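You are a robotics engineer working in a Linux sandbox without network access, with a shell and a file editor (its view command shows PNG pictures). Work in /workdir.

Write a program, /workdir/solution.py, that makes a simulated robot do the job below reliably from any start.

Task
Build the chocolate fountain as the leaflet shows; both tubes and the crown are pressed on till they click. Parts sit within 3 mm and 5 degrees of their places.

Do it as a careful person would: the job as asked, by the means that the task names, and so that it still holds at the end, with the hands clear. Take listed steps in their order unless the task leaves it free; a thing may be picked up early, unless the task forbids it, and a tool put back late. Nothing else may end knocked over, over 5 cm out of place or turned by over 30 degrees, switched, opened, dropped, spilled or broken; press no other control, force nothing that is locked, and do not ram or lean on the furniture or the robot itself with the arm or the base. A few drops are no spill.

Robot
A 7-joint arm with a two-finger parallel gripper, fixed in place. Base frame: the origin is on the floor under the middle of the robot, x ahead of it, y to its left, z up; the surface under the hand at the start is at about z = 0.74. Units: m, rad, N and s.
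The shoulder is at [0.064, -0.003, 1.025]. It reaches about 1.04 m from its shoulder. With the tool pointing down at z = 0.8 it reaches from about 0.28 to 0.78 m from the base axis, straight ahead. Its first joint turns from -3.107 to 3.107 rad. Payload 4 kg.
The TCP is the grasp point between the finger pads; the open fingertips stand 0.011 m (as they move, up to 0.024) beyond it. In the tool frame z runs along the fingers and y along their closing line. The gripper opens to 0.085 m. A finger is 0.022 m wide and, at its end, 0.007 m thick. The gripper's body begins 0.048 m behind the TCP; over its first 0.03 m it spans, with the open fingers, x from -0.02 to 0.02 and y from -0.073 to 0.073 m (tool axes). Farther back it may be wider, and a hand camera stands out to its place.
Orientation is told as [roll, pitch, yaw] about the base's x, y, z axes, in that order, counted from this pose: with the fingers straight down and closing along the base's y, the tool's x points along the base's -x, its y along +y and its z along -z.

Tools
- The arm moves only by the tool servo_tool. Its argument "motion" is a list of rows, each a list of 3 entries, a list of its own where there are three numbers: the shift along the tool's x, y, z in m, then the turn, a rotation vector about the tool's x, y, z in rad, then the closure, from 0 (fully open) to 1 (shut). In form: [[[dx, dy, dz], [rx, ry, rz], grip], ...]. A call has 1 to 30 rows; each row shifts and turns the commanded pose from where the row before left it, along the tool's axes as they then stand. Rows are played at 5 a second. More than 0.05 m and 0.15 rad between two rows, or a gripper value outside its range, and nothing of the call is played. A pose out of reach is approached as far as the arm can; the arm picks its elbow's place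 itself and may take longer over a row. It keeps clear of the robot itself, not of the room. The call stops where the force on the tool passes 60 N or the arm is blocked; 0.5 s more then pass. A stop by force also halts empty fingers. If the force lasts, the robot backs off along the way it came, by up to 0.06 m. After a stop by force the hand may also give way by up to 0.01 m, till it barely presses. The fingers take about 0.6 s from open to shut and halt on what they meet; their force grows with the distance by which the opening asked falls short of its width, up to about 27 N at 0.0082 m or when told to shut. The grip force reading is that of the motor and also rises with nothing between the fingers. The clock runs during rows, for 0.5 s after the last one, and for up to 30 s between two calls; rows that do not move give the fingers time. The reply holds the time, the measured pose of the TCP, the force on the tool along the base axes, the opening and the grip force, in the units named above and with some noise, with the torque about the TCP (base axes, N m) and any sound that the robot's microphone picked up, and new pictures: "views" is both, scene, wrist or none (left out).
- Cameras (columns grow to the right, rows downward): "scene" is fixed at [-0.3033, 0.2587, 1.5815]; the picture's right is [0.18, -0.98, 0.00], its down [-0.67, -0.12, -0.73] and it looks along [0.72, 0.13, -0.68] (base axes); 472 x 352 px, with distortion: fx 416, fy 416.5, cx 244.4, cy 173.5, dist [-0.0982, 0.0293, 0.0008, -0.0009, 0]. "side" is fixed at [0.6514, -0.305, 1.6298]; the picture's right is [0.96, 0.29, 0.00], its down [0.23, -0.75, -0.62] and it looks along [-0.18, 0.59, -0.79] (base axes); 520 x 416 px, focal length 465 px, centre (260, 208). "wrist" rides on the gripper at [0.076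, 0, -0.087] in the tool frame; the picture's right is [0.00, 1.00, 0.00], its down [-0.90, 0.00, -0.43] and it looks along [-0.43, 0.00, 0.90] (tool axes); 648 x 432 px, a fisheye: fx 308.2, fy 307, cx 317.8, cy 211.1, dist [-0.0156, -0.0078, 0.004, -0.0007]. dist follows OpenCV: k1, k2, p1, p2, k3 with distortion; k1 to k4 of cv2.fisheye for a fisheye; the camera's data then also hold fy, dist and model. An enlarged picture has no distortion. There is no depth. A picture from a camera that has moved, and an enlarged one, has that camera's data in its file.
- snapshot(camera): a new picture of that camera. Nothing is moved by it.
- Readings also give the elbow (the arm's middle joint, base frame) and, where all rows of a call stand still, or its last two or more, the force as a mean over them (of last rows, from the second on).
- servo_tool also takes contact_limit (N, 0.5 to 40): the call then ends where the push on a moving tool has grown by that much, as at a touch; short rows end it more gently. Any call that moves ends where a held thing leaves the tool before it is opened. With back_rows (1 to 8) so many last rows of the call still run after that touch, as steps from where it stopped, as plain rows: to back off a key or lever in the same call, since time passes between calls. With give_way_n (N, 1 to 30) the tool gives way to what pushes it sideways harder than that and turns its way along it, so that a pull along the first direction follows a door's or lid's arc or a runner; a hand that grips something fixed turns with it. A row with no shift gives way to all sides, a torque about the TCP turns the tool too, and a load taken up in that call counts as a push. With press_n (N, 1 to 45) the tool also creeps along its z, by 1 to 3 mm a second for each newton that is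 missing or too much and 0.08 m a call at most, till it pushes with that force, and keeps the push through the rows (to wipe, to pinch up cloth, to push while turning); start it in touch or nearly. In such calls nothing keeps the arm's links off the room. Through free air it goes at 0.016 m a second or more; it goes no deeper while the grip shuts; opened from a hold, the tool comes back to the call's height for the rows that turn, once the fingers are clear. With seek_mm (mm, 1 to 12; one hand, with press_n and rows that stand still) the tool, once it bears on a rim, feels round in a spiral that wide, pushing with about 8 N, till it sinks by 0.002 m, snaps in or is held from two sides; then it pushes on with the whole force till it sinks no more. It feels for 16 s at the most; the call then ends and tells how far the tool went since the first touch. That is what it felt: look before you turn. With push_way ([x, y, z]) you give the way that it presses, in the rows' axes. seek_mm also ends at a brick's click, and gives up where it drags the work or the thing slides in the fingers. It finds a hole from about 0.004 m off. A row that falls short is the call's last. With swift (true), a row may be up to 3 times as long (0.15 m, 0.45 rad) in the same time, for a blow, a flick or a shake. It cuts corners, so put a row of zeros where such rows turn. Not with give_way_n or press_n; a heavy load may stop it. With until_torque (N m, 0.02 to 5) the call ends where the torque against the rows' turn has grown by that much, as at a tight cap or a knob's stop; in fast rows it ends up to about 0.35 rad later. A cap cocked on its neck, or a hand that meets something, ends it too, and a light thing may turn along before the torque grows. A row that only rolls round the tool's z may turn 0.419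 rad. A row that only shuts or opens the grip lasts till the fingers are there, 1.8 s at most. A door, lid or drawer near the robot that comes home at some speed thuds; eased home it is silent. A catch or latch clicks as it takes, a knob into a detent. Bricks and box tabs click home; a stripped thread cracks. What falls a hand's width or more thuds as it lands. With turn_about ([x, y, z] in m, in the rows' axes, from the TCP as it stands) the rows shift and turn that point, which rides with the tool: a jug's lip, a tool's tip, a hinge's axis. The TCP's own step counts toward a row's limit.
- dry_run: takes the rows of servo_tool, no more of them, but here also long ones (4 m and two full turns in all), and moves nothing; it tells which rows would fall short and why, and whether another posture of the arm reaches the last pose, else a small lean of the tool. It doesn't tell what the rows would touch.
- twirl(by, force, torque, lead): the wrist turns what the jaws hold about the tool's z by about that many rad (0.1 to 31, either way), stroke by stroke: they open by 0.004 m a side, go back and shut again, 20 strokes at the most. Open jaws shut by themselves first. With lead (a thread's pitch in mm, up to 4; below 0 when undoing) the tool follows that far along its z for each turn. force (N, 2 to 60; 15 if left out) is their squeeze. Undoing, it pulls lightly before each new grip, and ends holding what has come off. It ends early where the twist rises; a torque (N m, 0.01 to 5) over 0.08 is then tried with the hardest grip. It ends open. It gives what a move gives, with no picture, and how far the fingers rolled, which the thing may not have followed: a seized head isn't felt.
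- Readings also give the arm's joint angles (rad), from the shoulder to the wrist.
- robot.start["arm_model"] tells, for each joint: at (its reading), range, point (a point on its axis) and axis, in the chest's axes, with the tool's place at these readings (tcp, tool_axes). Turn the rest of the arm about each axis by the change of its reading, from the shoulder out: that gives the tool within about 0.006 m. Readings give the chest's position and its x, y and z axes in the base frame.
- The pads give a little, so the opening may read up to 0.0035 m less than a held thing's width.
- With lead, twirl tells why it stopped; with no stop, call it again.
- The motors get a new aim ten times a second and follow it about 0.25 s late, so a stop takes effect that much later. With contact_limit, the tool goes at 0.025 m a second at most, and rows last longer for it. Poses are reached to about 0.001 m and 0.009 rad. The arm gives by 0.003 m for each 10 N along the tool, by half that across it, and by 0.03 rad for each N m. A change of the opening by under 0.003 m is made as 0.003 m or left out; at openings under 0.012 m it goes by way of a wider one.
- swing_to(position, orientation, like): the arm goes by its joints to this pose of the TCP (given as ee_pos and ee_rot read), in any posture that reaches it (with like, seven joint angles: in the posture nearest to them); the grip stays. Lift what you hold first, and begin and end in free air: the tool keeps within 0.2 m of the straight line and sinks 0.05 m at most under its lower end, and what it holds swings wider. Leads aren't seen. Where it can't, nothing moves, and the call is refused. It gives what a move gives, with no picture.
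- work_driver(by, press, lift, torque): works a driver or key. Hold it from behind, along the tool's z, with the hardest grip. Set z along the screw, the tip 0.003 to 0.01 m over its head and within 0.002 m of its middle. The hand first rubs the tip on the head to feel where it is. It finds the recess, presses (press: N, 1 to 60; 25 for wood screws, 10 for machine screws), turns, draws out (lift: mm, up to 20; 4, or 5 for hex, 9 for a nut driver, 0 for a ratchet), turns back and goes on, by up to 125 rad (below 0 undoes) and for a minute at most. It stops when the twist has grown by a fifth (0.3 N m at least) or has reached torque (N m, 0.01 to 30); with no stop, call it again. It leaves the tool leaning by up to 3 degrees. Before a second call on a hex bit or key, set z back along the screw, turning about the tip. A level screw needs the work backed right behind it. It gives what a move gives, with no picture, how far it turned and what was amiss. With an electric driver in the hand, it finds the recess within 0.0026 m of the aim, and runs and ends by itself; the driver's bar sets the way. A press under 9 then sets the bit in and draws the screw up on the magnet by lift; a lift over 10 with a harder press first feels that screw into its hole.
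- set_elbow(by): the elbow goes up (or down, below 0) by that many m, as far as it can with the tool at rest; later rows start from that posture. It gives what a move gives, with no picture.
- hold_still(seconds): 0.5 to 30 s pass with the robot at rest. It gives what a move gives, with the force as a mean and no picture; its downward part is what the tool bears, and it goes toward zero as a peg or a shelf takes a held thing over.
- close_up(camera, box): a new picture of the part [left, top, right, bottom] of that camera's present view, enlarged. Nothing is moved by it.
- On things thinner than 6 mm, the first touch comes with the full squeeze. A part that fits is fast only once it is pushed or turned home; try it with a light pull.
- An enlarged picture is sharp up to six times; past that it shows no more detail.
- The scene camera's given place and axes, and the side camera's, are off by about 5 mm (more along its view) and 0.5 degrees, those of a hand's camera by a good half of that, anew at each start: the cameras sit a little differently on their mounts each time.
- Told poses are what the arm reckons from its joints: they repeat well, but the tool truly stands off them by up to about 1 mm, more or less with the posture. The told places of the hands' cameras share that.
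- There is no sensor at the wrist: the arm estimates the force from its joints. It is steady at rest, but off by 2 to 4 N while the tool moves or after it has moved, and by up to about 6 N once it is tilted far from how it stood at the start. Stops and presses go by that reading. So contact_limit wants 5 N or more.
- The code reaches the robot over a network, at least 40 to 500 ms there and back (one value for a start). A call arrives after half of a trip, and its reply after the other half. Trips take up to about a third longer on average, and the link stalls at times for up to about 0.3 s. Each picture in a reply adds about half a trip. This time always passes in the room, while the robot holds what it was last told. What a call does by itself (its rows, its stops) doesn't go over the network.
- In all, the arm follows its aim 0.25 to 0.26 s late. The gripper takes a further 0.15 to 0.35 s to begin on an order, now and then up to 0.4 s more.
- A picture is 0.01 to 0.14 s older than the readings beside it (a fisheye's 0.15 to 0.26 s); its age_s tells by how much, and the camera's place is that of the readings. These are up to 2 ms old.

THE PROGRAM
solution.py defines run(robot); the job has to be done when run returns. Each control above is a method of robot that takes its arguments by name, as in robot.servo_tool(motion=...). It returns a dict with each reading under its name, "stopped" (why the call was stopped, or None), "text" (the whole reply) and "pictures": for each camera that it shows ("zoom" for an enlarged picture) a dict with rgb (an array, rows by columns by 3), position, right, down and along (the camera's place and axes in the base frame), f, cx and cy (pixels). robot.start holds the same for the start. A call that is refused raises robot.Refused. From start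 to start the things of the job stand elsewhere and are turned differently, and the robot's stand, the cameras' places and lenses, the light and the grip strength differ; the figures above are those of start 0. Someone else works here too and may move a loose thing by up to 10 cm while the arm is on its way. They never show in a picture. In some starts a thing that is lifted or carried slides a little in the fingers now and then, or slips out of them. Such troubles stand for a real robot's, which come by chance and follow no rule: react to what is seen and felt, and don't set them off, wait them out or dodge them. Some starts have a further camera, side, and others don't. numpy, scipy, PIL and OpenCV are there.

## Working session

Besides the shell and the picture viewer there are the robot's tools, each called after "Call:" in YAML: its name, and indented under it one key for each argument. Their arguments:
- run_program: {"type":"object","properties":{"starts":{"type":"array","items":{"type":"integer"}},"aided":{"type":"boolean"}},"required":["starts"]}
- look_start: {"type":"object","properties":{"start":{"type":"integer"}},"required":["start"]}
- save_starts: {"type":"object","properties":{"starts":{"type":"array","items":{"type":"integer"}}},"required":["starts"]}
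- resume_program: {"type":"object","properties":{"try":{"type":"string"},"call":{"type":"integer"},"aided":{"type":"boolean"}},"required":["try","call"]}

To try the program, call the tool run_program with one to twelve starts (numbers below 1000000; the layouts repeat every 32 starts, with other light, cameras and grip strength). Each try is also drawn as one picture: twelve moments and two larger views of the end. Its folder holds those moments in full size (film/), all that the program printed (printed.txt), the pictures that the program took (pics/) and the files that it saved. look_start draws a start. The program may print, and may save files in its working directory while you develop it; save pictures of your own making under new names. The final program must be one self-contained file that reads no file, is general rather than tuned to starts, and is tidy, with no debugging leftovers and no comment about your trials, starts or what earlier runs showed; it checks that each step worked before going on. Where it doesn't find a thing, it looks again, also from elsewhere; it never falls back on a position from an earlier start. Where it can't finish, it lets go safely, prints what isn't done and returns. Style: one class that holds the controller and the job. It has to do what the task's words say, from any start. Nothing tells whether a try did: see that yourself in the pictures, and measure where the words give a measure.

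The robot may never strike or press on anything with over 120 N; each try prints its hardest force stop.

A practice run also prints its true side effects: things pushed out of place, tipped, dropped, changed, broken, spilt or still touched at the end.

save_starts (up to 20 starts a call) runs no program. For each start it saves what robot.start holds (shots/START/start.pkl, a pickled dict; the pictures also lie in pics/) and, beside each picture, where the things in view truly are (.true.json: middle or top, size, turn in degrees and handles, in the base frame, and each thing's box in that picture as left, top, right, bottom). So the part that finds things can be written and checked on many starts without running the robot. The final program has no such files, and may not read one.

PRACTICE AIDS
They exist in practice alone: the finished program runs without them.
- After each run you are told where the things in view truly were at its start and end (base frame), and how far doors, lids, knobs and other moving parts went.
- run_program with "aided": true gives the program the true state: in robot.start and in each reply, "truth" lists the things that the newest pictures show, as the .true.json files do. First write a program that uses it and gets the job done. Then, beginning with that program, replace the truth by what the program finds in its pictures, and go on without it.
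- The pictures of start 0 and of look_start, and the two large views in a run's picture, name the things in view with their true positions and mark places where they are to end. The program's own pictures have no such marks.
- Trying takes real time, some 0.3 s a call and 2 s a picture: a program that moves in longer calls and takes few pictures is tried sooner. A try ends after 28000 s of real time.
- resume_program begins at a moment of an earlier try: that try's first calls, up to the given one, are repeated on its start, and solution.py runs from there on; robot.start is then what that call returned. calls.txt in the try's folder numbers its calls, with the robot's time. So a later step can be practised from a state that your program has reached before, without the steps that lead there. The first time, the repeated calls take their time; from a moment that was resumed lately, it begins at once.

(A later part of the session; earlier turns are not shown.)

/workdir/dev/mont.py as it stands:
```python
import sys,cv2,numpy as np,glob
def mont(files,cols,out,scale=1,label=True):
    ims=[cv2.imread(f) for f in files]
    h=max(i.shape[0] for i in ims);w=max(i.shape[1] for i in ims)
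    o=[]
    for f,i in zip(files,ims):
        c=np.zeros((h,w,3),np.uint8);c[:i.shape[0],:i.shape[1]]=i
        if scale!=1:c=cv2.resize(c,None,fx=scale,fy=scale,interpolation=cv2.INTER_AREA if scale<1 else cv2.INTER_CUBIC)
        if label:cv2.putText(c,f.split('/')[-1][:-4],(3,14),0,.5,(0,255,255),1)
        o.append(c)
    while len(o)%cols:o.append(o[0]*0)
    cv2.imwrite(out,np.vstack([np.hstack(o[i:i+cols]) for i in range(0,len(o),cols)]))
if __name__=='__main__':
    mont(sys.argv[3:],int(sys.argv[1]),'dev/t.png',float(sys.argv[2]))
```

```bash
cd /workdir && cat > dev/lg.sh <<'E'
#!/bin/bash
# usage: lg.sh run 'from regex' 'to regex'
awk -v a="$2" -v b="$3" '$0~a&&!d{p=1} p&&b!=""&&$0~b{p=0;d=1} p' /workdir/runs/$1/log.txt | sed -e 's/  */ /g' -e 's/\[ /[/g' -e 's/, /,/g' | cut -c1-190
E
chmod +x dev/lg.sh; dev/lg.sh 015_start0 '>seat auger' '>add stepped' | grep -v "swing"
```

```text
>>seat auger
>>>check_grip 
 fit[check_grip] zoom auger score 0.57 n 126 at [131.6 603.6 874.6] moved [-0.6 -7.8 -0.3] tilt 0.2 az -38 yaw -13.0 ERR [-1.4 0.6 -0.4] tilt 0 yaw -13.0 (#254)
>>>look_past_load 
>>>>check_fountain 
 fit[check_fountain] zoom basin score 0.83 n 331 at [450.4 369.4 816.1] moved [-0.5 0.8 0.1] tilt 0.0 az 0 yaw 33.7 ERR [-1.6 1.4 0.1] tilt 0 yaw -77.0 (#258)
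 #259 373.8 servo cont=7 7x d[-2.7 -0.8 33.9] r0.0 -> p[450.9,367.7,989.6] f[2.0,-1.0,0.6] gap 8.8 gf 27 
>>>check_grip 
 fit[check_grip] zoom auger score 0.55 n 123 at [449.4 368.5 910.7] moved [-1.4 -0.8 -0.2] tilt 0.5 az -73 yaw -56.2 ERR [-1.6 0.5 -0.3] tilt 0 yaw -56.0 (#260)
 #261 375.2 servo 1x d[0.7 0.3 0.9] r0.0 -> p[450.9,368.3,988.8] f[2.2,-1.7,-0.1] gap 8.8 gf 27 
 #262 376.1 servo 1x d[0.5 0.6 0.3] r0.0 -> p[451.9,368.1,988.6] f[2.1,-0.6,0.3] gap 8.8 gf 27 
 #263 377.9 servo cont=7 6x d[-0.9 0. 11. ] r0.0 -> p[451.8,368.2,977.1] f[2.0,-0.1,0.5] gap 8.8 gf 27 
 #264 380.0 servo cont=7 6x d[-1.5 0.1 17.7] r0.0 -> p[452.3,368.5,967.1] f[2.8,1.8,1.3] gap 8.8 gf 27 STOP row 6: 
>>>let_go 
 #265 381.9 servo 4x d[0. 0. 0.] r0.0 -> p[451.5,368.2,967.0] f[3.8,1.5,0.4] gap 24.5 gf 0 
 #266 384.6 servo 10x d[-0. 0. -90.] r0.0 -> p[446.5,362.9,1056.8] f[1.0,1.0,0.3] gap 24.5 gf 0 
>>check_seated auger
 fit[check_seated] zoom auger score 0.40 n 135 at [449. 368.7 887.3] moved [-1.4 -0.7 -1.2] tilt 0.5 az 5 yaw 33.7 ERR [-2. 0.7 -0.7] tilt 0 yaw -57.0 (#267)
>add long tube
>>locate long tube
>>>survey 
>>>search 
>>>survey 
 fit[locate] wide stepped tube score 0.45 n 218 at [689.5 61.2 759.7] moved [7. -7.8 0.4] tilt 96.6 az -63 yaw 116.5 ERR [-1.5 1.2 -0.3] tilt 97 yaw -63.0 (#271)
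 fit[locate] wide large tier score 0.58 n 202 at [606.2 229.5 753.4] moved [4.3 -2.5 0.8] tilt 0.0 az 0 yaw 0.0 ERR [1.2 2.5 -3.6] tilt 0 yaw -29.0 (#271)
 fit[locate] wide small tier score 0.61 n 179 at [384.4 204.9 750.1] moved [0.5 -0.8 0.3] tilt 0.0 az 0 yaw 0.0 ERR [-0.6 4.9 -3.9] tilt 0 yaw -90.0 (#271)
 fit[locate] wide long tube score 0.44 n 187 at [437.6 103.1 789.8] moved [1.2 -2.3 0.1] tilt 0.0 az 0 yaw 0.0 ERR [-0.4 0.1 0.8] tilt 0 yaw -34.0 (#271)
>>plan_take long tube
 plan lean 40 gap 49 cpu 2.1
>>take long tube
 #275 404.6 servo 4x d[0. 0. 0.] r0.0 -> p[459.5,42.5,897.3] f[2.3,0.9,0.7] gap 49.7 gf 0 
>>>measure long tube
 fit[measure] zoom long tube score 0.55 n 216 at [438.3 103.8 789.8] moved [1.9 -1.6 0.2] tilt 0.0 az 0 yaw 0.0 ERR [0.3 0.8 0.8] tilt 0 yaw -34.0 (#276)
 #277 407.7 servo cont=8 10x d[-1.6 1.2 48.5] r0.0 -> p[449.8,70.4,859.6] f[1.8,1.3,0.6] gap 49.7 gf 0 
 #278 408.6 servo 1x d[0.1 0.4 0.2] r0.0 -> p[450.0,70.1,859.9] f[1.6,1.3,0.6] gap 49.7 gf 0 
 #279 409.4 servo 1x d[0.2 0.4 0.5] r0.0 -> p[451.0,71.3,858.9] f[1.3,0.4,1.2] gap 49.7 gf 0 
 #280 410.3 servo 1x d[0.2 -0.6 -0.4] r0.0 -> p[449.8,70.9,860.1] f[2.0,0.7,1.0] gap 49.7 gf 0 
 #281 411.2 servo 1x d[-0.3 0.3 0.3] r0.0 -> p[450.0,71.2,859.0] f[1.8,1.0,1.2] gap 49.7 gf 0 
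 #282 412.1 servo 1x d[0. 0.1 -0.4] r0.0 -> p[450.7,71.2,859.1] f[1.6,1.1,1.3] gap 49.7 gf 0 
>>>measure long tube
 fit[measure] zoom long tube score 0.53 n 208 at [438.3 103.5 789.9] moved [-0. -0.4 0.1] tilt 0.0 az 0 yaw 0.0 ERR [0.3 0.5 0.9] tilt 0 yaw -34.0 (#283)
 #284 414.8 servo cont=8 8x d[-0.5 -0.8 39.5] r0.0 -> p[441.6,93.6,829.0] f[3.4,0.5,2.1] gap 49.7 gf 0 
 #285 415.7 servo 1x d[0.6 0.2 0.5] r0.0 -> p[441.4,94.6,829.1] f[3.7,0.2,1.9] gap 49.7 gf 0 
 #286 417.5 servo 4x d[0. 0. 0.] r0.0 -> p[441.5,94.4,829.2] f[3.5,0.1,2.1] gap 32.5 gf 27 
 #287 419.4 servo 6x d[38.6 -0. -46. ] r0.0 -> p[441.1,94.0,888.8] f[0.9,-0.5,0.5] gap 32.5 gf 27 
>>seat long tube
>>>check_grip 
 fit[check_grip] zoom long tube score 0.54 n 158 at [437.3 102.7 850.3] moved [-0.6 -0.3 0.9] tilt 0.5 az -17 yaw -0.0 ERR [0.3 0.7 1.3] tilt 0 yaw -34.0 (#288)
>>>look_past_load 
>>>>check_fountain 
 fit[check_fountain] zoom basin score 0.66 n 119 at [450.8 369.1 816.5] moved [0.4 -0.3 0.5] tilt 0.0 az 0 yaw 33.7 ERR [-1.2 1.1 0.5] tilt 0 yaw -77.0 (#292)
 #293 428.2 servo cont=7 11x d[-32.3 -0.1 38.2] r0.1 -> p[456.1,362.6,1032.2] f[1.9,0.8,1.0] gap 32.5 gf 27 
>>>check_grip 
 fit[check_grip] zoom long tube score 0.51 n 157 at [450.5 370.1 993.7] moved [-2.3 3.3 -0.2] tilt 0.3 az 122 yaw 13.9 ERR [-0.5 0.1 1.7] tilt 1 yaw -20.0 (#294)
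 #295 429.6 servo 1x d[-0.7 -0.2 0. ] r0.0 -> p[456.0,361.4,1032.0] f[2.1,1.2,1.2] gap 32.5 gf 27 
 #296 430.5 servo 1x d[-0. 0.3 0.4] r0.0 -> p[456.0,361.4,1031.9] f[2.1,1.2,1.1] gap 32.5 gf 26 
 #297 431.5 servo 1x d[-0. 0.3 0.3] r0.0 -> p[456.1,361.8,1032.0] f[2.1,1.2,1.3] gap 32.5 gf 27 
 #298 433.4 servo cont=7 6x d[-7. -0.1 8.5] r0.0 -> p[456.3,362.2,1020.3] f[3.0,1.7,1.6] gap 32.5 gf 27 
 #299 438.3 servo cont=7 21x d[-67.1 -1. 80.7] r0.1 -> p[457.3,362.0,915.9] f[3.0,2.3,1.1] gap 32.5 gf 27 
>>>check_grip 
 fit[check_grip] zoom long tube score 0.39 n 157 at [451.6 369.9 877.3] moved [-0. 0.3 -0.2] tilt 0.3 az -71 yaw 13.9 ERR [-0.4 -0.1 1.3] tilt 0 yaw -20.0 (#300)
 #301 439.6 servo 1x d[-0.9 -0.9 0.4] r0.0 -> p[457.6,361.0,915.4] f[2.8,1.8,1.0] gap 32.5 gf 27 
 #302 440.5 servo 1x d[-0.1 -0.6 0.6] r0.0 -> p[456.5,360.9,915.2] f[2.5,1.5,-0.3] gap 32.5 gf 27 
 #303 442.4 servo cont=7 6x d[-7. -0.1 8.5] r0.0 -> p[456.6,361.1,903.7] f[2.8,-1.0,1.2] gap 32.5 gf 27 
 #304 444.2 servo cont=7 7x d[-11.6 -0.1 13.9] r0.0 -> p[456.5,360.6,896.6] f[3.0,-0.7,2.2] gap 32.5 gf 27 STOP row 6: 
>>>press_home long tube
 #305 445.3 servo 2x d[-1.3 -0. 1.5] r0.0 -> p[456.7,360.7,896.5] f[2.6,-1.0,5.6] gap 32.5 gf 26 
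 #306 446.4 servo 2x d[-1.3 -0. 1.5] r0.0 -> p[456.9,360.8,896.5] f[2.1,-1.5,9.1] gap 32.5 gf 27 
 #307 447.5 servo 2x d[-1.3 -0. 1.5] r0.0 -> p[456.7,360.8,896.4] f[2.9,-1.5,12.2] gap 32.5 gf 27 
 #308 448.6 servo 2x d[-1.3 -0. 1.5] r0.0 -> p[456.7,360.8,896.3] f[2.7,-2.1,15.4] gap 32.5 gf 27 
 #309 449.7 servo 2x d[-1.3 -0. 1.5] r0.0 -> p[456.8,360.8,896.2] f[2.2,-2.8,18.8] gap 32.5 gf 27 
 #310 450.8 servo 2x d[-1.3 -0. 1.5] r0.0 -> p[457.6,360.9,895.3] f[1.7,-4.6,21.4] gap 32.5 gf 27 HEARD snap
 TEXT moment: [-0.45,0.72,0.23] | heard: snap
>>>let_go 
 #311 452.2 servo 4x d[6.8 0.1 -8.2] r0.0 -> p[456.9,361.1,895.3] f[3.8,-1.5,2.1] gap 32.5 gf 27 
 #312 454.3 servo 4x d[0. 0. 0.] r0.0 -> p[456.7,361.1,895.4] f[3.3,-0.7,1.8] gap 48.6 gf 0 
 #313 456.8 servo 9x d[0. 0. -90.] r0.0 -> p[488.4,312.6,964.4] f[1.3,2.2,-0.4] gap 48.6 gf 0 
>>check_seated long tube
 fit[check_seated] zoom long tube score 0.58 n 176 at [451. 369.2 855.6] moved [0.1 0.2 0.6] tilt 0.4 az -39 yaw 33.7 ERR [-0. 0.2 0.6] tilt 0 yaw -20.0 (#314)
>add large tier
>>locate large tier
>>>survey 
>>>search 
>>>survey 
 fit[locate] wide stepped tube score 0.51 n 228 at [688.5 61.6 759.1] moved [6. -7.4 -0.2] tilt 96.6 az -63 yaw 116.9 ERR [-2.5 1.6 -0.9] tilt 97 yaw -63.0 (#317)
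 fit[locate] wide large tier score 0.70 n 194 at [603.5 229.4 753.5] moved [1.6 -2.6 0.9] tilt 0.0 az 0 yaw 0.0 ERR [-1.5 2.4 -3.5] tilt 0 yaw -29.0 (#317)
 fit[locate] wide medium tier score 0.49 n 207 at [827.5 217.8 753.2] moved [-1.3 -1.7 0.3] tilt 0.0 az 0 yaw 0.0 ERR [-0.5 1.8 -2.8] tilt 0 yaw -12.0 (#317)
 fit[locate] wide small tier score 0.00 n 0 at [383.8 205.6 749.8] moved [0. 0. 0.] tilt 0.0 az 0 yaw 0.0 ERR [-1.2 5.6 -4.2] tilt 0 yaw -90.0 (#317)
>>plan_take large tier
 plan lean 40 gap 56 cpu 1.9
>>take large tier
 #321 478.5 servo 4x d[0. 0. 0.] r0.0 -> p[624.4,168.7,853.1] f[3.5,0.5,3.2] gap 56.7 gf 0 
>>>measure large tier
 fit[measure] zoom large tier score 0.72 n 196 at [604.2 227.3 757.6] moved [2.3 -4.7 5. ] tilt 0.0 az 0 yaw 0.0 ERR [-0.8 0.3 0.6] tilt 0 yaw -29.0 (#322)
 #323 481.3 servo cont=8 9x d[-0.8 0.6 42.8] r0.0 -> p[616.2,194.2,819.2] f[2.7,0.8,1.2] gap 56.7 gf 0 
>>>measure large tier
 fit[measure] zoom large tier score 0.70 n 182 at [604.4 226.6 757.6] moved [0.2 -0.7 -0. ] tilt 0.0 az 0 yaw 0.0 ERR [-0.6 -0.4 0.6] tilt 0 yaw -29.0 (#324)
 #325 484.0 servo cont=8 8x d[-0.6 -0. 39.6] r0.0 -> p[607.8,217.6,788.3] f[1.8,-0.1,2.5] gap 56.3 gf 0 
 #326 486.1 servo 4x d[0. 0. 0.] r0.0 -> p[608.0,217.3,788.7] f[1.8,-0.5,2.0] gap 39.2 gf 27 
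 #327 487.9 servo 6x d[38.6 -0. -46. ] r0.0 -> p[608.4,217.5,849.0] f[-0.4,2.0,0.6] gap 39.2 gf 27 
>>seat large tier
>>>check_grip 
 fit[check_grip] zoom large tier score 0.60 n 150 at [604.4 227. 817.1] moved [-1. 1.7 -0.9] tilt 0.6 az -54 yaw 0.1 ERR [0.4 0. 0.1] tilt 0 yaw -29.0 (#328)
>>>look_past_load 
>>>>check_fountain 
 fit[check_fountain] zoom basin score 0.79 n 122 at [449.8 369. 815.2] moved [-1. -0.1 -0.8] tilt 0.0 az 0 yaw 33.7 ERR [-1.2 0. -0.8] tilt 0 yaw -77.0 (#334)
 #337 515.6 servo cont=7 22x d[-67.2 -0.5 82. ] r0.1 -> p[441.6,376.0,937.1] f[0.9,1.8,0.2] gap 38.8 gf 27 
>>>check_grip 
 fit[check_grip] zoom large tier score 0.58 n 149 at [447.2 369.1 905.4] moved [-0.5 -1.1 0.2] tilt 0.2 az 6 yaw -156.4 ERR [-1.8 0.1 -1.6] tilt 0 yaw 176.0 (#338)
 #339 516.9 servo 1x d[0.8 -1.3 1.1] r0.0 -> p[443.4,376.3,937.6] f[0.4,1.9,0.3] gap 38.8 gf 27 
 #340 517.8 servo 1x d[0.1 -0.2 0.9] r0.0 -> p[443.4,376.3,937.2] f[0.4,1.8,0.3] gap 38.8 gf 27 
 #341 518.7 servo 1x d[0.3 -0.3 0.7] r0.0 -> p[444.7,375.5,936.9] f[0.1,1.7,0.3] gap 38.8 gf 27 
 #342 519.6 servo 1x d[-0.4 0. -0.1] r0.0 -> p[444.5,376.7,936.4] f[-0.4,1.3,-0.2] gap 38.8 gf 27 
 #343 520.5 servo 1x d[0.4 0.5 0.1] r0.0 -> p[443.8,375.0,936.3] f[0.7,1.2,0.4] gap 38.8 gf 27 
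 #344 522.4 servo cont=7 6x d[-7. -0. 8.5] r0.0 -> p[443.8,375.3,925.2] f[0.3,1.1,-0.5] gap 38.8 gf 26 
 #345 526.1 servo cont=7 15x d[-26.9 -0.2 32.9] r0.0 -> p[443.6,375.4,889.8] f[-0.6,1.7,1.2] gap 38.8 gf 26 STOP row 15 
>>>let_go 
 #346 528.0 servo 4x d[0. 0. 0.] r0.0 -> p[443.6,375.4,889.9] f[-0.2,2.0,0.7] gap 56.0 gf 0 
 #347 530.7 servo 10x d[-0. -0. -90.] r0.0 -> p[404.9,416.9,959.8] f[1.5,2.1,0.7] gap 56.0 gf 0 
>>check_seated large tier
 fit[check_seated] zoom large tier score 0.79 n 136 at [449.4 368.2 858.3] moved [-0.4 -0.8 -0.7] tilt 0.2 az -55 yaw 33.7 ERR [-1.6 0.2 -0.7] tilt 0 yaw 176.0 (#348)
```

```bash
cd /workdir && dev/lg.sh 015_start0 '>add stepped' 'Traceback' | grep -v "swing"
```

```text
>add stepped tube
>>locate stepped tube
>>>survey 
>>>search 
>>>survey 
 fit[locate] wide stepped tube score 0.46 n 231 at [689.5 62.4 759.4] moved [7.1 -6.6 0.1] tilt 96.6 az -63 yaw 116.6 ERR [-1.5 2.4 -0.6] tilt 97 yaw -63.0 (#353)
 fit[locate] wide medium tier score 0.57 n 207 at [828.7 218.9 753.5] moved [-0. -0.5 0.6] tilt 0.0 az 0 yaw 0.0 ERR [0.7 2.9 -2.5] tilt 0 yaw -12.0 (#353)
>>plan_take stepped tube
 plan lean -75 gap 56 cpu 0.1
>>take stepped tube
 #357 552.5 servo 4x d[0. 0. 0.] r0.0 -> p[693.2,47.3,857.3] f[2.1,0.5,0.9] gap 56.0 gf 0 
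>>>measure stepped tube
 fit[measure] zoom stepped tube score 0.59 n 222 at [690.1 60.1 760.8] moved [7.6 -8.9 1.5] tilt 96.6 az -63 yaw 117.0 ERR [-0.9 0.1 0.8] tilt 97 yaw -63.0 (#358)
 #359 555.5 servo cont=8 10x d[-10. 2.9 44.4] r0.7 -> p[692.7,54.8,812.9] f[1.1,2.2,2.1] gap 56.0 gf 0 
 #360 556.4 servo 1x d[0.2 0. 0.3] r0.0 -> p[692.8,54.8,813.2] f[1.4,2.2,2.1] gap 56.0 gf 0 
 #361 557.3 servo 1x d[0.2 -0. 0.5] r0.0 -> p[692.3,56.3,811.9] f[1.7,1.8,2.7] gap 56.0 gf 0 
 #362 558.2 servo 1x d[-0.5 -0.2 -0.8] r0.0 -> p[692.7,54.9,813.2] f[2.4,1.7,2.1] gap 56.0 gf 0 
 #363 559.1 servo 1x d[0.1 0. 0.5] r0.0 -> p[692.7,55.1,813.2] f[2.5,1.8,1.9] gap 56.0 gf 0 
>>>measure stepped tube
 fit[measure] zoom stepped tube score 0.52 n 216 at [689.9 60.2 760.6] moved [-0.1 0.1 -0.3] tilt 96.6 az -63 yaw 117.1 ERR [-1.1 0.2 0.6] tilt 97 yaw -63.0 (#364)
 #365 561.7 servo cont=8 8x d[0.1 0.1 39.9] r0.0 -> p[685.6,68.4,775.8] f[0.4,-1.0,1.0] gap 56.0 gf 0 
 #366 563.6 servo 4x d[0. 0. 0.] r0.0 -> p[685.7,68.1,775.4] f[0.2,-0.8,0.4] gap 39.9 gf 27 
 #367 565.7 servo 7x d[22.1 -0. -55.8] r0.0 -> p[685.8,68.1,835.8] f[3.0,-1.3,-0.1] gap 39.9 gf 26 
>>seat stepped tube
>>>check_grip 
 fit[check_grip] zoom stepped tube score 0.54 n 158 at [689.7 59.7 820.5] moved [-0.4 -0.4 -2.5] tilt 97.1 az -63 yaw 117.0 ERR [-0.3 -0.3 0.5] tilt 97 yaw -47.0 (#368)
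>>>look_past_load 
>>>>check_fountain 
 fit[check_fountain] zoom basin score 0.53 n 119 at [451.5 368.6 816.8] moved [1.6 -0.4 0.8] tilt 0.0 az 0 yaw 33.7 ERR [0.5 0.6 0.8] tilt 0 yaw -77.0 (#372)
 #375 585.3 servo cont=7 13x d[62. -0.1 15.8] r0.0 -> p[457.0,355.4,954.6] f[2.2,0.4,2.3] gap 39.9 gf 27 
>>>check_grip 
 fit[check_grip] zoom stepped tube score 0.52 n 159 at [450.8 367.6 966.2] moved [-1. -0.7 0.5] tilt 0.4 az -93 yaw 113.7 ERR [0.8 -0.4 0.2] tilt 0 yaw -68.0 (#376)
 #377 586.6 servo 1x d[0.8 -0.6 0.5] r0.0 -> p[457.2,355.4,953.5] f[1.8,0.1,1.9] gap 39.9 gf 27 
 #378 587.5 servo 1x d[-0. -0.5 0.3] r0.0 -> p[457.7,356.8,953.5] f[1.6,0.5,1.6] gap 39.9 gf 27 
 #379 588.4 servo 1x d[0.2 0.2 -0.4] r0.0 -> p[458.0,355.6,953.3] f[1.6,0.1,1.4] gap 39.9 gf 27 
 #380 589.4 servo 1x d[-0.2 0.1 0.4] r0.0 -> p[457.4,355.9,953.8] f[1.1,0.7,2.2] gap 39.9 gf 27 
 #381 591.3 servo cont=7 6x d[10.7 -0. 2.7] r0.0 -> p[457.3,355.9,942.8] f[1.4,2.4,1.5] gap 39.9 gf 27 
 #382 592.4 servo cont=7 2x d[9.3 -0.4 2. ] r0.1 -> p[457.3,356.2,932.4] f[1.0,1.9,0.4] gap 39.9 gf 27 
>>>check_grip 
 fit[check_grip] zoom stepped tube score 0.45 n 158 at [450.4 369.4 945.3] moved [-1.5 2.7 1.5] tilt 1.6 az -71 yaw 113.7 ERR [-0.6 0.4 1.3] tilt 0 yaw -68.0 (#383)
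 #384 593.7 servo 1x d[1.2 -0.7 -1.2] r1.6 -> p[458.7,354.8,931.3] f[0.9,2.0,-0.8] gap 39.9 gf 27 
 #385 595.6 servo cont=7 6x d[10.6 -0. 3. ] r0.0 -> p[458.6,355.0,920.6] f[1.1,4.1,1.1] gap 39.9 gf 27 
 #386 597.2 servo cont=7 6x d[15.5 -0.1 4.4] r0.0 -> p[458.4,355.2,917.5] f[1.5,1.7,3.0] gap 39.9 gf 27 STOP row 4: 
>>>press_home stepped tube
 #387 598.5 servo 3x d[1.9 -0. 0.5] r0.0 -> p[458.4,355.2,917.4] f[1.9,1.7,5.6] gap 39.9 gf 27 
 #388 599.8 servo 3x d[1.9 -0. 0.5] r0.0 -> p[458.4,355.3,917.1] f[1.7,0.9,8.9] gap 39.9 gf 26 
 #389 601.1 servo 3x d[1.9 -0. 0.5] r0.0 -> p[458.5,355.5,917.0] f[1.5,0.3,12.1] gap 39.9 gf 27 
 #390 602.4 servo 3x d[1.9 -0. 0.5] r0.0 -> p[458.8,355.8,916.9] f[1.4,1.3,13.8] gap 39.9 gf 27 
 #391 603.6 servo 3x d[1.9 -0. 0.5] r0.0 -> p[458.9,355.9,916.7] f[0.9,-0.9,17.4] gap 39.9 gf 26 
 #392 604.9 servo 3x d[1.9 -0. 0.5] r0.0 -> p[458.4,355.3,915.8] f[-0.3,-2.4,20.0] gap 39.9 gf 26 HEARD snap
 TEXT moment: [0.01,0.44,0.16] | heard: snap
>>>let_go 
 #393 606.4 servo 4x d[-9.9 0. -2.8] r0.0 -> p[458.2,355.5,916.0] f[1.2,1.7,2.5] gap 39.9 gf 27 
 #394 608.5 servo 4x d[0. 0. 0.] r0.0 -> p[458.3,355.5,916.2] f[1.3,2.1,1.5] gap 56.0 gf 0 
 #395 611.2 servo 10x d[0. 0. -90.] r0.0 -> p[492.7,275.7,940.7] f[0.9,3.0,2.4] gap 56.0 gf 0 
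>>check_seated stepped tube
 fit[check_seated] zoom stepped tube score 0.61 n 206 at [452.4 367.4 927.5] moved [0.9 -1.2 2.5] tilt 0.1 az -1 yaw 33.7 ERR [0.4 -0.6 0.5] tilt 0 yaw -68.0 (#396)
>add medium tier
>>locate medium tier
>>>survey 
>>>search 
>>>survey 
 fit[locate] wide medium tier score 0.52 n 210 at [827.1 218.6 753.4] moved [-1.7 -0.8 0.5] tilt 0.0 az 0 yaw 0.0 ERR [-0.9 2.6 -2.6] tilt 0 yaw -12.0 (#399)
>>plan_take medium tier
 plan lean 40 gap 63 cpu 0.9
>>take medium tier
 #402 626.5 servo 4x d[0. 0. 0.] r0.0 -> p[770.9,252.8,850.9] f[1.4,-1.8,1.0] gap 64.0 gf 0 
>>>measure medium tier
 fit[measure] zoom medium tier score 0.66 n 208 at [825.9 216.2 754.4] moved [-2.9 -3.2 1.4] tilt 0.0 az 0 yaw 0.0 ERR [-2.1 0.2 -1.6] tilt 0 yaw -12.0 (#403)
 #404 629.5 servo cont=8 10x d[0.2 4.2 48.3] r0.0 -> p[795.5,233.4,814.1] f[1.7,1.6,2.3] gap 64.0 gf 0 
>>>measure medium tier
 EXC in measure RuntimeError('the medium tier is no longer where it was')
 fit[measure] zoom medium tier score 0.02 n 204 at [825.8 214.1 753.9] moved [-0.1 -2.1 -0.4] tilt 0.0 az 0 yaw 0.0 ERR [-33.2 87.1 -2.1] tilt 0 yaw -13.0 (#405)
 EXC in take RuntimeError('the medium tier is no longer where it was')
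 EXC in add RuntimeError('the medium tier is no longer where it was')
```

```bash
cd /workdir; dev/lg.sh 015_start0 '>first_survey' '>take basin' | cut -c1-130 | grep -v "^>>>search"
```

```text
>first_survey 
 #1 1.2 servo 3x d[0.1 -0. -62.8] r0.0 -> p[287.6,358.4,1099.9] f[2.5,0.8,-1.3] gap 85.1 gf 0 
 #2 3.5 servo 4x d[0. 0. 0.] r0.0 -> p[287.6,358.4,1099.6] f[2.5,0.8,-1.0] gap 0.0 gf 22 
 #3 10.5 swing [1.01 0.1 0. 1.59 0. 1. -0. ] dq0.06 -> p[321.6,412.9,1128.5] f[0.9,1.2,1.9] gap 0.0 gf 22 
>>search 
 fit[search] wide basin score 0.59 n 396 at [284.6 494.5 752.9] moved [-4. 0.2 -1.1] tilt 0.0 az 0 yaw 0.0 ERR [-0.4 6.5 -1.1] til
 fit[search] zoom base score 0.63 n 304 at [450.9 372.7 782.7] moved [5.9 -3. -6.3] tilt 0.0 az 0 yaw 0.0 ERR [-1.1 4.7 -6.3] tilt
 fit[search] zoom auger stand score 0.82 n 64 at [133.5 610.3 747.9] moved [-2.5 0.6 -4.1] tilt 0.0 az 0 yaw 77.0
 fit[search] zoom basin score 0.77 n 395 at [284.6 493.5 749.2] moved [-4. -0.8 -4.8] tilt 0.0 az 0 yaw 0.0 ERR [-0.4 5.5 -4.8] ti
 fit[search] zoom stepped tube score 0.13 n 297 at [652.3 104.9 775.2] moved [0.3 -9.8 0.2] tilt 0.0 az 0 yaw 0.0 ERR [-38.7 44.9 
 fit[search] zoom stepped tube score 0.42 n 213 at [682.5 69. 759.3] moved [0.5 -6.7 -0.9] tilt 96.6 az -64 yaw 116.4 ERR [-8.5 9.
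 fit[search] zoom large tier score 0.63 n 202 at [601.9 232. 752.6] moved [10.9 -9.5 -4.4] tilt 0.0 az 0 yaw 0.0 ERR [-3.1 5. -4.4
>>survey 
 #12 19.5 swing [1.01 0.1 0. 1.59 0. 1. -0. ] dq0.06 -> p[320.3,413.4,1128.6] f[1.8,1.3,2.3] gap 0.0 gf 22 
 fit[search] wide crown score 0.23 n 228 at [792.2 244.1 752.5] moved [13.5 5. 0.5] tilt 0.0 az 0 yaw 0.0 ERR [558.2 -83.9 0.5] ti
 #15 swing_to REFUSED it found no way there; nothing moved {'position': [0.036,0.488,1.128],'orientation': [0.0,0.454,-1.523],'lik
 #16 23.3 servo 5x d[-4.6 -147.4 -2.2] r17.4 -> p[183.6,472.2,1128.4] f[3.1,1.0,0.4] gap 0.0 gf 22 
 #17 25.6 servo 5x d[-3.8 -148.5 -1.8] r17.6 -> p[35.6,488.3,1128.7] f[2.3,0.6,-0.4] gap 0.0 gf 22 
 #20 29.5 swing [0.82 0.11 -0.21 1.58 0.04 1. -0.03] dq0.05 -> p[322.5,414.6,1126.7] f[2.7,2.6,0.2] gap 0.0 gf 22 
 #21 31.6 swing [0.4 0.1 0. 1.59 0. 1. -0. ] dq0.01 -> p[510.2,188.6,1128.2] f[0.7,-0.2,1.7] gap 0.0 gf 22 
 fit[search] wide medium tier score 0.44 n 208 at [828.2 220.4 755.6] moved [9.4 -0.1 0.1] tilt 0.0 az 0 yaw 0.0 ERR [0.2 4.4 -0.4
 fit[search] zoom medium tier score 0.59 n 208 at [828.7 219.4 752.9] moved [9.9 -1.1 -2.6] tilt 0.0 az 0 yaw 0.0 ERR [0.7 3.4 -3.
 #25 36.3 swing [1.01 -0.24 -0. 1.9 0. 1.03 -0. ] dq0.05 -> p[245.5,294.2,1127.9] f[2.3,2.2,0.9] gap 0.0 gf 22 
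 fit[search] zoom stepped tube score 0.26 n 302 at [446.6 97.1 775.1] moved [-3.3 4.4 0.1] tilt 0.0 az 0 yaw 0.0 ERR [-244.4 37.1 
 fit[search] wide small tier score 0.68 n 188 at [382.8 207.6 753.7] moved [-2.5 -0.7 -0.3] tilt 0.0 az 0 yaw 0.0 ERR [-2.2 7.6 -0
 fit[search] zoom small tier score 0.66 n 188 at [383.8 205.6 749.8] moved [-1.5 -2.7 -4.2] tilt 0.0 az 0 yaw 0.0 ERR [-1.2 5.6 -4
 fit[search] zoom crown score 0.87 n 192 at [233.7 333.4 749.2] moved [-2.8 -1.3 -2.8] tilt 0.0 az 0 yaw 0.0 ERR [-0.3 5.4 -2.8] t
 #31 42.6 swing [0.68 0.18 -0.02 1.37 -0.01 1.13 0.01] dq0.00 -> p[464.1,338.1,1164.2] f[1.0,0.2,1.9] gap 0.0 gf 22 
 #32 45.0 swing [0.4 0.61 0. 0.84 0. 1.23 -0. ] dq0.01 -> p[695.0,266.6,1128.4] f[2.9,-0.3,4.1] gap 0.0 gf 22 
 #35 49.1 swing [1.01 0.61 0. 0.84 0. 1.23 -0. ] dq0.02 -> p[426.8,582.5,1128.5] f[2.5,0.7,1.9] gap 0.0 gf 22 
 #38 53.1 swing [1.62 0.61 0. 0.84 0. 1.23 -0. ] dq0.06 -> p[26.2,687.3,1129.1] f[3.0,0.3,1.8] gap 0.0 gf 22 
 fit[search] zoom stepped tube score 0.15 n 219 at [-130.1 975.7 760.4] moved [-10.4 -3.6 0.1] tilt 96.6 az -140 yaw 40.2 ERR [-82
 fit[search] zoom long tube score 0.14 n 245 at [-115. 1001.8 760.4] moved [10.7 7.5 0.2] tilt 85.6 az 14 yaw 14.2 ERR [-553. 898.
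 #43 swing_to REFUSED it found no way there; nothing moved {'position': [-0.239,0.386,1.128],'orientation': [0.0,0.454,-0.912],'li
 #44 59.1 servo 5x d[-51.3 -134.1 -37. ] r12.0 -> p[-98.7,607.8,1138.8] f[3.2,0.4,-0.4] gap 0.0 gf 22 
 #45 62.0 servo 5x d[-61.5 -119.5 -31.2] r11.6 -> p[-187.6,502.8,1139.8] f[3.0,1.9,1.1] gap 0.0 gf 22 
 #46 64.8 servo 5x d[-71.3 -104. -22.7] r11.4 -> p[-239.2,385.9,1128.6] f[4.1,0.8,0.1] gap 0.0 gf 21 
 #49 swing_to REFUSED it found no way there; nothing moved {'position': [-0.098,0.39,1.066],'orientation': [0.223,0.234,-1.079],'l
 #50 67.9 servo 3x d[-29.3 33.2 39.7] r9.8 -> p[-205.0,397.8,1081.4] f[3.5,1.2,1.1] gap 0.0 gf 22 
 #51 69.0 servo 2x d[-37.4 39.2 11.5] r7.6 -> p[-152.1,395.6,1064.0] f[1.5,-0.5,0.6] gap 0.0 gf 22 
 #52 70.2 servo 2x d[-32.8 43.8 -1.5] r6.6 -> p[-97.5,389.4,1066.1] f[0.7,1.5,1.2] gap 0.0 gf 21 
 #53 75.2 swing [1.62 -0.24 -0. 1.9 0. 1.03 -0. ] dq0.06 -> p[43.5,347.9,1128.3] f[2.9,0.8,0.6] gap 0.0 gf 22 
 #56 79.2 swing [0.98 -0.24 -0.02 1.9 -0.01 1.03 0.01] dq0.03 -> p[246.8,294.2,1128.1] f[2.3,1.1,1.6] gap 0.0 gf 22 
 #57 81.5 swing [0.4 -0.24 -0. 1.9 0. 1.03 -0. ] dq0.01 -> p[381.5,134.8,1128.2] f[2.0,2.7,0.7] gap 0.0 gf 22 
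 #60 85.5 swing [-0.21 0.1 0. 1.59 0. 1. -0. ] dq0.03 -> p[537.5,-103.8,1128.4] f[2.4,-0.6,0.1] gap 0.0 gf 22 
>calibrate 
 #63 90.1 swing [0.29 0.34 0.01 1.39 -0. 1.18 0.75] dq0.05 -> p[561.1,140.9,1069.2] f[2.5,0.4,0.5] gap 0.0 gf 22 
 #64 93.2 swing [0.76 0.59 0. 1.19 0. 1.37 1.5 ] dq0.01 -> p[450.5,372.4,1001.5] f[2.8,-1.0,0.7] gap 0.0 gf 22 
 #67 97.1 swing [0.76 0.67 0. 1.38 0. 1.1 2. ] dq0.03 -> p[450.4,372.9,901.9] f[2.7,0.2,1.9] gap 0.0 gf 21 
 #70 105.4 swing [0.76 0.67 0. 1.38 0. 1.1 -0. ] dq0.01 -> p[450.9,372.4,901.9] f[2.0,1.6,0.3] gap 0.0 gf 22 
 #73 113.5 swing [0.76 0.67 0. 1.38 0. 1.1 -2. ] dq0.04 -> p[450.7,373.0,902.3] f[0.8,0.4,-0.7] gap 0.0 gf 22 
 #76 117.5 swing [0.76 0.59 0. 1.19 0. 1.37 -1.5 ] dq0.01 -> p[450.8,373.1,1002.1] f[2.2,1.2,-0.6] gap 0.0 gf 22 
 mount [1.1 2.8 -5.7] [-0.24 -0.04 -0.06]
 fit[calibrate] zoom base score 0.68 n 293 at [448.6 369.2 782. ] moved [-2.3 -3.5 -7. ] tilt 0.0 az 0 yaw 0.0 ERR [-3.4 1.2 -7. ]
 fit[calibrate] zoom base score 0.60 n 276 at [449.1 367.9 781.9] moved [-1.8 -4.8 -7.1] tilt 0.0 az 0 yaw 0.0 ERR [-2.9 -0.1 -7.1
 fit[calibrate] zoom base score 0.64 n 269 at [450.3 369.9 782.1] moved [-0.6 -2.8 -6.9] tilt 0.0 az 0 yaw 0.0 ERR [-1.7 1.9 -6.9]
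 fit[calibrate] zoom base score 0.66 n 275 at [451.3 368. 782.3] moved [0.4 -4.7 -6.7] tilt 0.0 az 0 yaw 0.0 ERR [-0.7 -0. -6.7] t
 fit[calibrate] zoom base score 0.74 n 292 at [451.5 368.3 782. ] moved [0.6 -4.4 -7. ] tilt 0.0 az 0 yaw 0.0 ERR [-0.5 0.3 -7. ] 
>add basin
>>locate basin
>>>survey 
 #79 124.2 swing [1.01 0.1 0. 1.59 0. 1. -0. ] dq0.09 -> p[320.1,412.8,1127.9] f[3.5,0.6,1.4] gap 0.0 gf 22 
>>>>search 
 #82 swing_to REFUSED it found no way there; nothing moved {'position': [0.036,0.488,1.128],'orientation': [0.0,0.454,-1.523],'lik
 #83 127.5 servo 4x d[-2.3 -98.4 -0.6] r11.6 -> p[231.7,457.4,1128.1] f[1.4,1.1,2.1] gap 0.0 gf 22 
 #84 129.0 servo 4x d[-2.3 -99.5 -1.3] r11.7 -> p[135.7,482.2,1128.1] f[1.3,-2.0,0.6] gap 0.0 gf 22 
 #85 130.9 servo 4x d[-2.3 -99.5 -1.4] r11.7 -> p[35.3,487.9,1128.4] f[2.5,1.0,1.2] gap 0.0 gf 22 
>>>>search 
 #88 134.7 swing [0.83 0.11 -0.2 1.59 0.04 1. -0.03] dq0.06 -> p[322.8,415.1,1127.3] f[0.4,0.9,1.8] gap 0.0 gf 22 
 #89 136.8 swing [0.4 0.1 0. 1.59 0. 1. -0. ] dq0.03 -> p[511.0,188.5,1128.1] f[2.5,0.9,1.6] gap 0.0 gf 21 
>>>>search 
 #92 140.7 swing [1.01 -0.24 -0. 1.9 0. 1.03 -0. ] dq0.03 -> p[245.9,294.3,1128.7] f[4.1,0.6,1.8] gap 0.0 gf 21 
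>>>>search 
 fit[search] zoom long tube score 0.26 n 211 at [438.4 99.7 789.5] moved [-9.1 12.8 0.5] tilt 180.0 az 0 yaw 180.0 ERR [0.4 -3.3 0
 #96 145.8 swing [0.69 0.19 -0.01 1.37 -0.01 1.13 0.01] dq0.01 -> p[464.4,338.6,1164.6] f[1.7,0.3,1.5] gap 0.0 gf 22 
 #97 148.0 swing [0.4 0.61 0. 0.84 0. 1.23 -0. ] dq0.01 -> p[695.3,266.3,1127.9] f[0.4,1.3,1.7] gap 0.0 gf 22 
>>>>search 
 #100 152.1 swing [1.01 0.61 0. 0.84 0. 1.23 -0. ] dq0.02 -> p[426.3,582.7,1127.7] f[2.7,-0.4,2.3] gap 0.0 gf 22 
>>>>search 
 #103 156.2 swing [1.62 0.61 0. 0.84 0. 1.23 -0. ] dq0.05 -> p[26.2,687.9,1128.3] f[1.3,1.0,1.2] gap 0.0 gf 22 
>>>>search 
 fit[search] zoom stepped tube score 0.16 n 231 at [-130.8 972.9 760.4] moved [-12.6 -4.4 0.1] tilt 96.6 az -138 yaw 41.7 ERR [-82
 fit[search] zoom stepped tube score 0.12 n 225 at [-142.5 986.3 760.2] moved [-15.3 -3. -0.1] tilt 96.6 az -144 yaw 36.2 ERR [-83
 #108 swing_to REFUSED it found no way there; nothing moved {'position': [-0.239,0.386,1.128],'orientation': [0.0,0.454,-0.912],'l
 #109 162.1 servo 5x d[-50.6 -132.9 -37. ] r11.8 -> p[-97.1,608.8,1139.5] f[2.2,1.7,-0.7] gap 0.0 gf 21 
 #110 165.0 servo 5x d[-62. -120. -31.1] r11.7 -> p[-188.1,503.5,1139.8] f[1.5,1.8,1.1] gap 0.0 gf 22 
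 #111 167.8 servo 5x d[-71.9 -104.5 -22.5] r11.5 -> p[-239.6,386.4,1128.0] f[3.1,2.9,1.5] gap 0.0 gf 22 
>>>>search 
 #114 swing_to REFUSED it found no way there; nothing moved {'position': [-0.098,0.39,1.066],'orientation': [0.222,0.236,-1.078],'
 #115 170.9 servo 3x d[-29.2 32.8 39.6] r9.6 -> p[-204.9,398.1,1081.4] f[3.0,0.1,-0.9] gap 0.0 gf 22 
 #116 172.0 servo 2x d[-37.5 39.3 11.5] r7.7 -> p[-151.9,395.4,1064.2] f[1.9,1.7,0.8] gap 0.0 gf 22 
 #117 173.1 servo 2x d[-32.8 44. -1.6] r6.7 -> p[-97.9,389.6,1065.5] f[2.2,-0.3,1.5] gap 0.0 gf 22 
 #118 177.7 swing [1.62 -0.24 -0. 1.9 0. 1.03 -0. ] dq0.07 -> p[42.5,347.9,1127.9] f[1.2,0.4,-1.6] gap 0.0 gf 21 
>>>>search 
 #121 181.7 swing [0.97 -0.24 -0.03 1.89 -0.01 1.03 0.01] dq0.03 -> p[246.4,294.5,1128.8] f[2.9,0.6,1.2] gap 0.0 gf 22 
 #122 184.0 swing [0.4 -0.24 -0. 1.9 0. 1.03 -0. ] dq0.02 -> p[381.7,134.6,1128.2] f[1.6,1.6,1.0] gap 0.0 gf 22 
>>>>search 
 #125 188.0 swing [-0.21 0.1 0. 1.59 0. 1. -0. ] dq0.01 -> p[537.6,-104.1,1127.9] f[-0.7,2.1,1.1] gap 0.0 gf 21 
>>>>search 
 #128 192.1 swing [0.46 0.15 0. 1.66 -0. 0.88 0. ] dq0.01 -> p[509.0,224.7,1088.0] f[3.0,-0.6,2.2] gap 0.0 gf 22 
 #129 194.7 swing [1.14 0.19 0. 1.74 0. 0.76 -0. ] dq0.05 -> p[271.3,465.4,1048.4] f[4.0,0.1,1.4] gap 0.0 gf 22 
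>>>survey 
 #132 197.9 swing [1.01 0.1 0. 1.59 0. 1. -0. ] dq0.01 -> p[320.2,412.7,1128.1] f[3.0,-0.9,1.2] gap 0.0 gf 22 
>>>>search 
 #135 swing_to REFUSED it found no way there; nothing moved {'position': [0.036,0.488,1.128],'orientation': [0.0,0.454,-1.523],'li
 #136 201.2 servo 4x d[-2.9 -98. -1.2] r11.5 -> p[232.1,456.3,1128.2] f[2.1,1.0,2.7] gap 0.0 gf 22 
 #137 202.7 servo 4x d[-2. -99.6 -1.1] r11.7 -> p[136.0,481.5,1128.6] f[0.4,-1.3,2.9] gap 0.0 gf 22 
 #138 204.8 servo 4x d[-2. -99.6 -1.1] r11.7 -> p[35.9,487.8,1128.4] f[1.9,1.6,2.1] gap 0.0 gf 22 
>>>>search 
 #141 208.3 swing [0.86 0.1 -0.17 1.59 0.03 1. -0.02] dq0.09 -> p[323.1,413.8,1127.2] f[2.3,1.2,2.4] gap 0.0 gf 22 
 #142 210.5 swing [0.4 0.1 0. 1.59 0. 1. -0. ] dq0.09 -> p[510.2,188.9,1128.4] f[0.5,0.5,1.7] gap 0.0 gf 22 
>>>>search 
 #145 214.4 swing [1.01 -0.24 -0. 1.9 0. 1.03 -0. ] dq0.03 -> p[245.0,294.7,1128.6] f[3.4,-0.2,3.4] gap 0.0 gf 22 
>>>>search 
 fit[search] zoom long tube score 0.26 n 211 at [438.2 99.8 789.4] moved [-10.9 12.9 0.4] tilt 180.0 az 0 yaw 180.0 ERR [0.2 -3.2 
 #149 219.6 swing [0.69 0.18 -0.01 1.37 -0. 1.13 0.01] dq0.02 -> p[463.4,338.9,1165.3] f[2.1,0.6,0.6] gap 0.0 gf 22 
 #150 222.0 swing [0.4 0.61 0. 0.84 0. 1.23 -0. ] dq0.03 -> p[695.5,265.9,1128.5] f[2.7,1.9,1.4] gap 0.0 gf 22 
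>>>>search 
 #153 226.2 swing [1.01 0.61 0. 0.84 0. 1.23 -0. ] dq0.01 -> p[427.0,583.2,1128.7] f[1.7,1.9,2.2] gap 0.0 gf 22 
>>>>search 
 #156 230.3 swing [1.62 0.61 0. 0.84 0. 1.23 -0. ] dq0.02 -> p[26.0,687.5,1128.5] f[2.5,1.1,0.5] gap 0.0 gf 22 
>>>>search 
 fit[search] zoom stepped tube score 0.16 n 234 at [-126.7 967.6 760.1] moved [-7.8 -9. -0.2] tilt 96.6 az -137 yaw 42.5 ERR [-817
 fit[search] zoom long tube score 0.14 n 245 at [-115.3 999.3 760.6] moved [12.6 10.7 0.4] tilt 85.6 az 14 yaw 13.9 ERR [-553.3 89
 #161 swing_to REFUSED it found no way there; nothing moved {'position': [-0.239,0.386,1.128],'orientation': [0.0,0.454,-0.912],'l
 #162 236.5 servo 5x d[-51.5 -131.6 -37.3] r11.6 -> p[-95.9,607.9,1139.1] f[-0.4,0.3,-0.7] gap 0.0 gf 22 
 #163 239.4 servo 5x d[-61.9 -119.8 -31.1] r11.7 -> p[-186.7,503.0,1139.4] f[0.7,3.4,-0.1] gap 0.0 gf 22 
 #164 242.2 servo 5x d[-71.5 -105.2 -22.4] r11.6 -> p[-239.1,386.2,1127.7] f[1.9,2.9,0.1] gap 0.0 gf 22 
>>>>search 
 #167 swing_to REFUSED it found no way there; nothing moved {'position': [-0.097,0.39,1.065],'orientation': [0.221,0.235,-1.079],'
 #168 245.2 servo 3x d[-30. 33.7 40.8] r9.6 -> p[-204.8,399.0,1080.1] f[-0.6,0.6,0.7] gap 0.0 gf 22 
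 #169 246.3 servo 2x d[-37.4 39.2 11.2] r7.7 -> p[-150.9,396.2,1063.3] f[0.9,1.5,1.1] gap 0.0 gf 22 
 #170 247.4 servo 2x d[-32.6 43.8 -1.9] r6.7 -> p[-97.4,389.9,1064.7] f[3.5,1.7,0.9] gap 0.0 gf 22 
 #171 252.0 swing [1.62 -0.24 -0. 1.9 0. 1.03 -0. ] dq0.05 -> p[42.8,347.6,1128.6] f[3.1,0.7,0.5] gap 0.0 gf 22 
>>>>search 
 #174 256.1 swing [0.98 -0.24 -0.02 1.9 -0.01 1.03 0.01] dq0.03 -> p[246.4,294.9,1128.6] f[0.5,1.0,2.0] gap 0.0 gf 22 
 #175 258.4 swing [0.4 -0.24 -0. 1.9 0. 1.03 -0. ] dq0.01 -> p[381.8,134.7,1128.6] f[0.7,0.3,2.6] gap 0.0 gf 22 
>>>>search 
 #178 262.3 swing [-0.21 0.1 0. 1.59 0. 1. -0. ] dq0.01 -> p[537.1,-103.9,1127.8] f[0.1,1.7,2.3] gap 0.0 gf 22 
>>>>search 
 fit[locate] wide auger stand score 0.79 n 64 at [129.8 607.1 748.8] moved [-3.7 -3.1 0.9] tilt 0.0 az 0 yaw 76.7 ERR [-3.2 3.1 -3
 fit[locate] wide basin score 0.65 n 307 at [282.5 489.1 751. ] moved [-2.1 -4.4 1.8] tilt 0.0 az 0 yaw 0.0 ERR [-2.5 1.1 -3. ] ti
 fit[locate] wide crown score 0.00 n 0 at [233.7 333.4 749.2] moved [0. 0. 0.] tilt 0.0 az 0 yaw 0.0 ERR [-0.3 5.4 -2.8] tilt 0 ya
>>plan_take basin
 plan lean 0 gap 43 cpu 0.1
```

View /workdir/runs/015_start0/film.png

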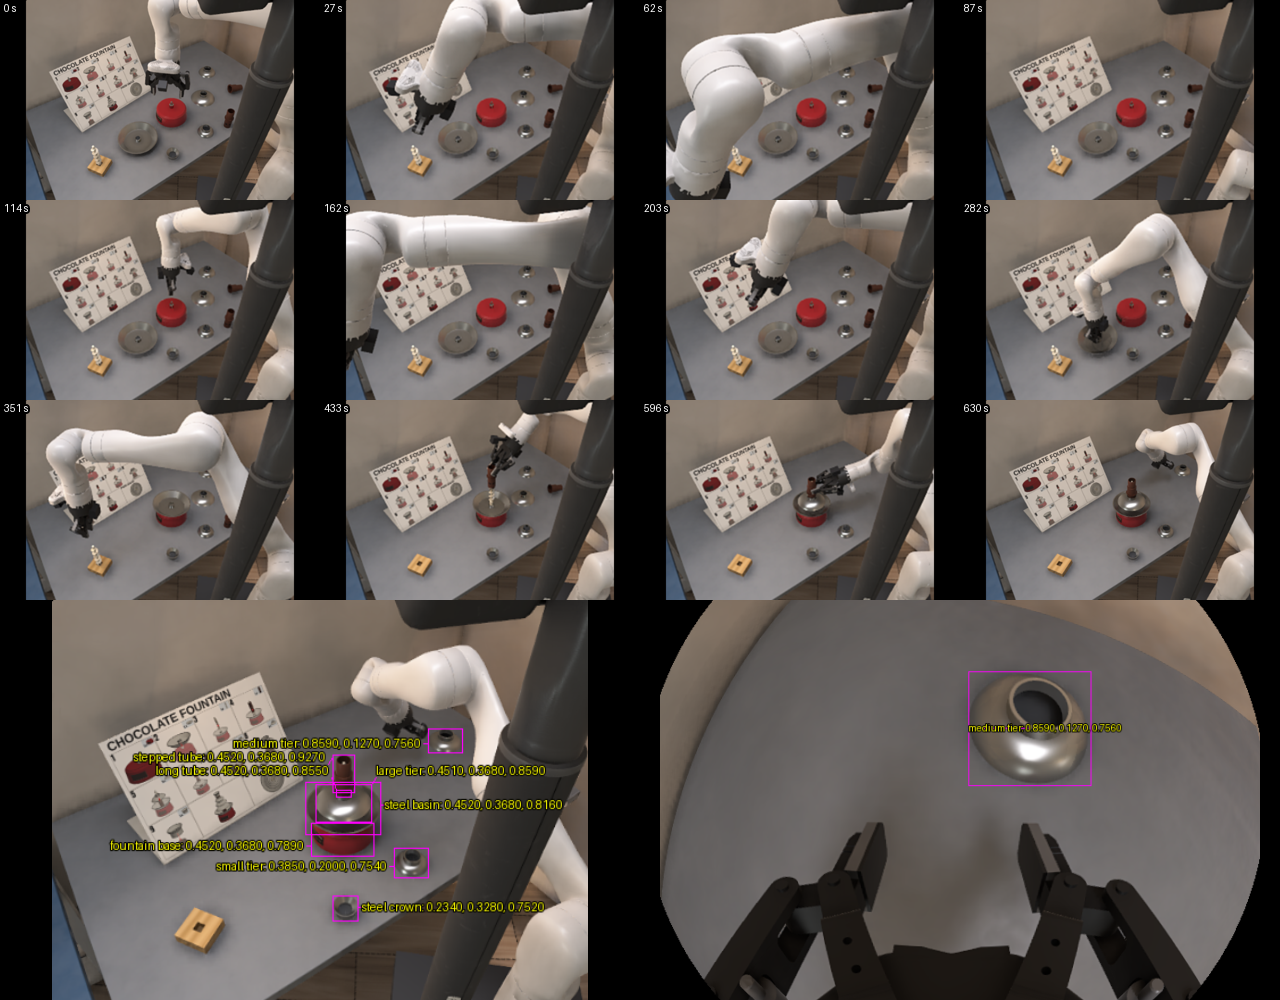

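```bash
cd /workdir && ls runs/015_start0/pics | grep wrist.png | head -14 | tr '\n' ' '; python dev/mont.py 3 0.8 $(ls runs/015_start0/pics/*wrist.png | sed -n '5p;6p;7p;11p;12p;13p')
```

```text
000_wrist.png 006_wrist.png 016_wrist.png 023_wrist.png 028_wrist.png 032_wrist.png 041_wrist.png 045_wrist.png 048_wrist.png 058_wrist.png 067_wrist.png 072_wrist.png 076_wrist.png 100_wrist.png 
```

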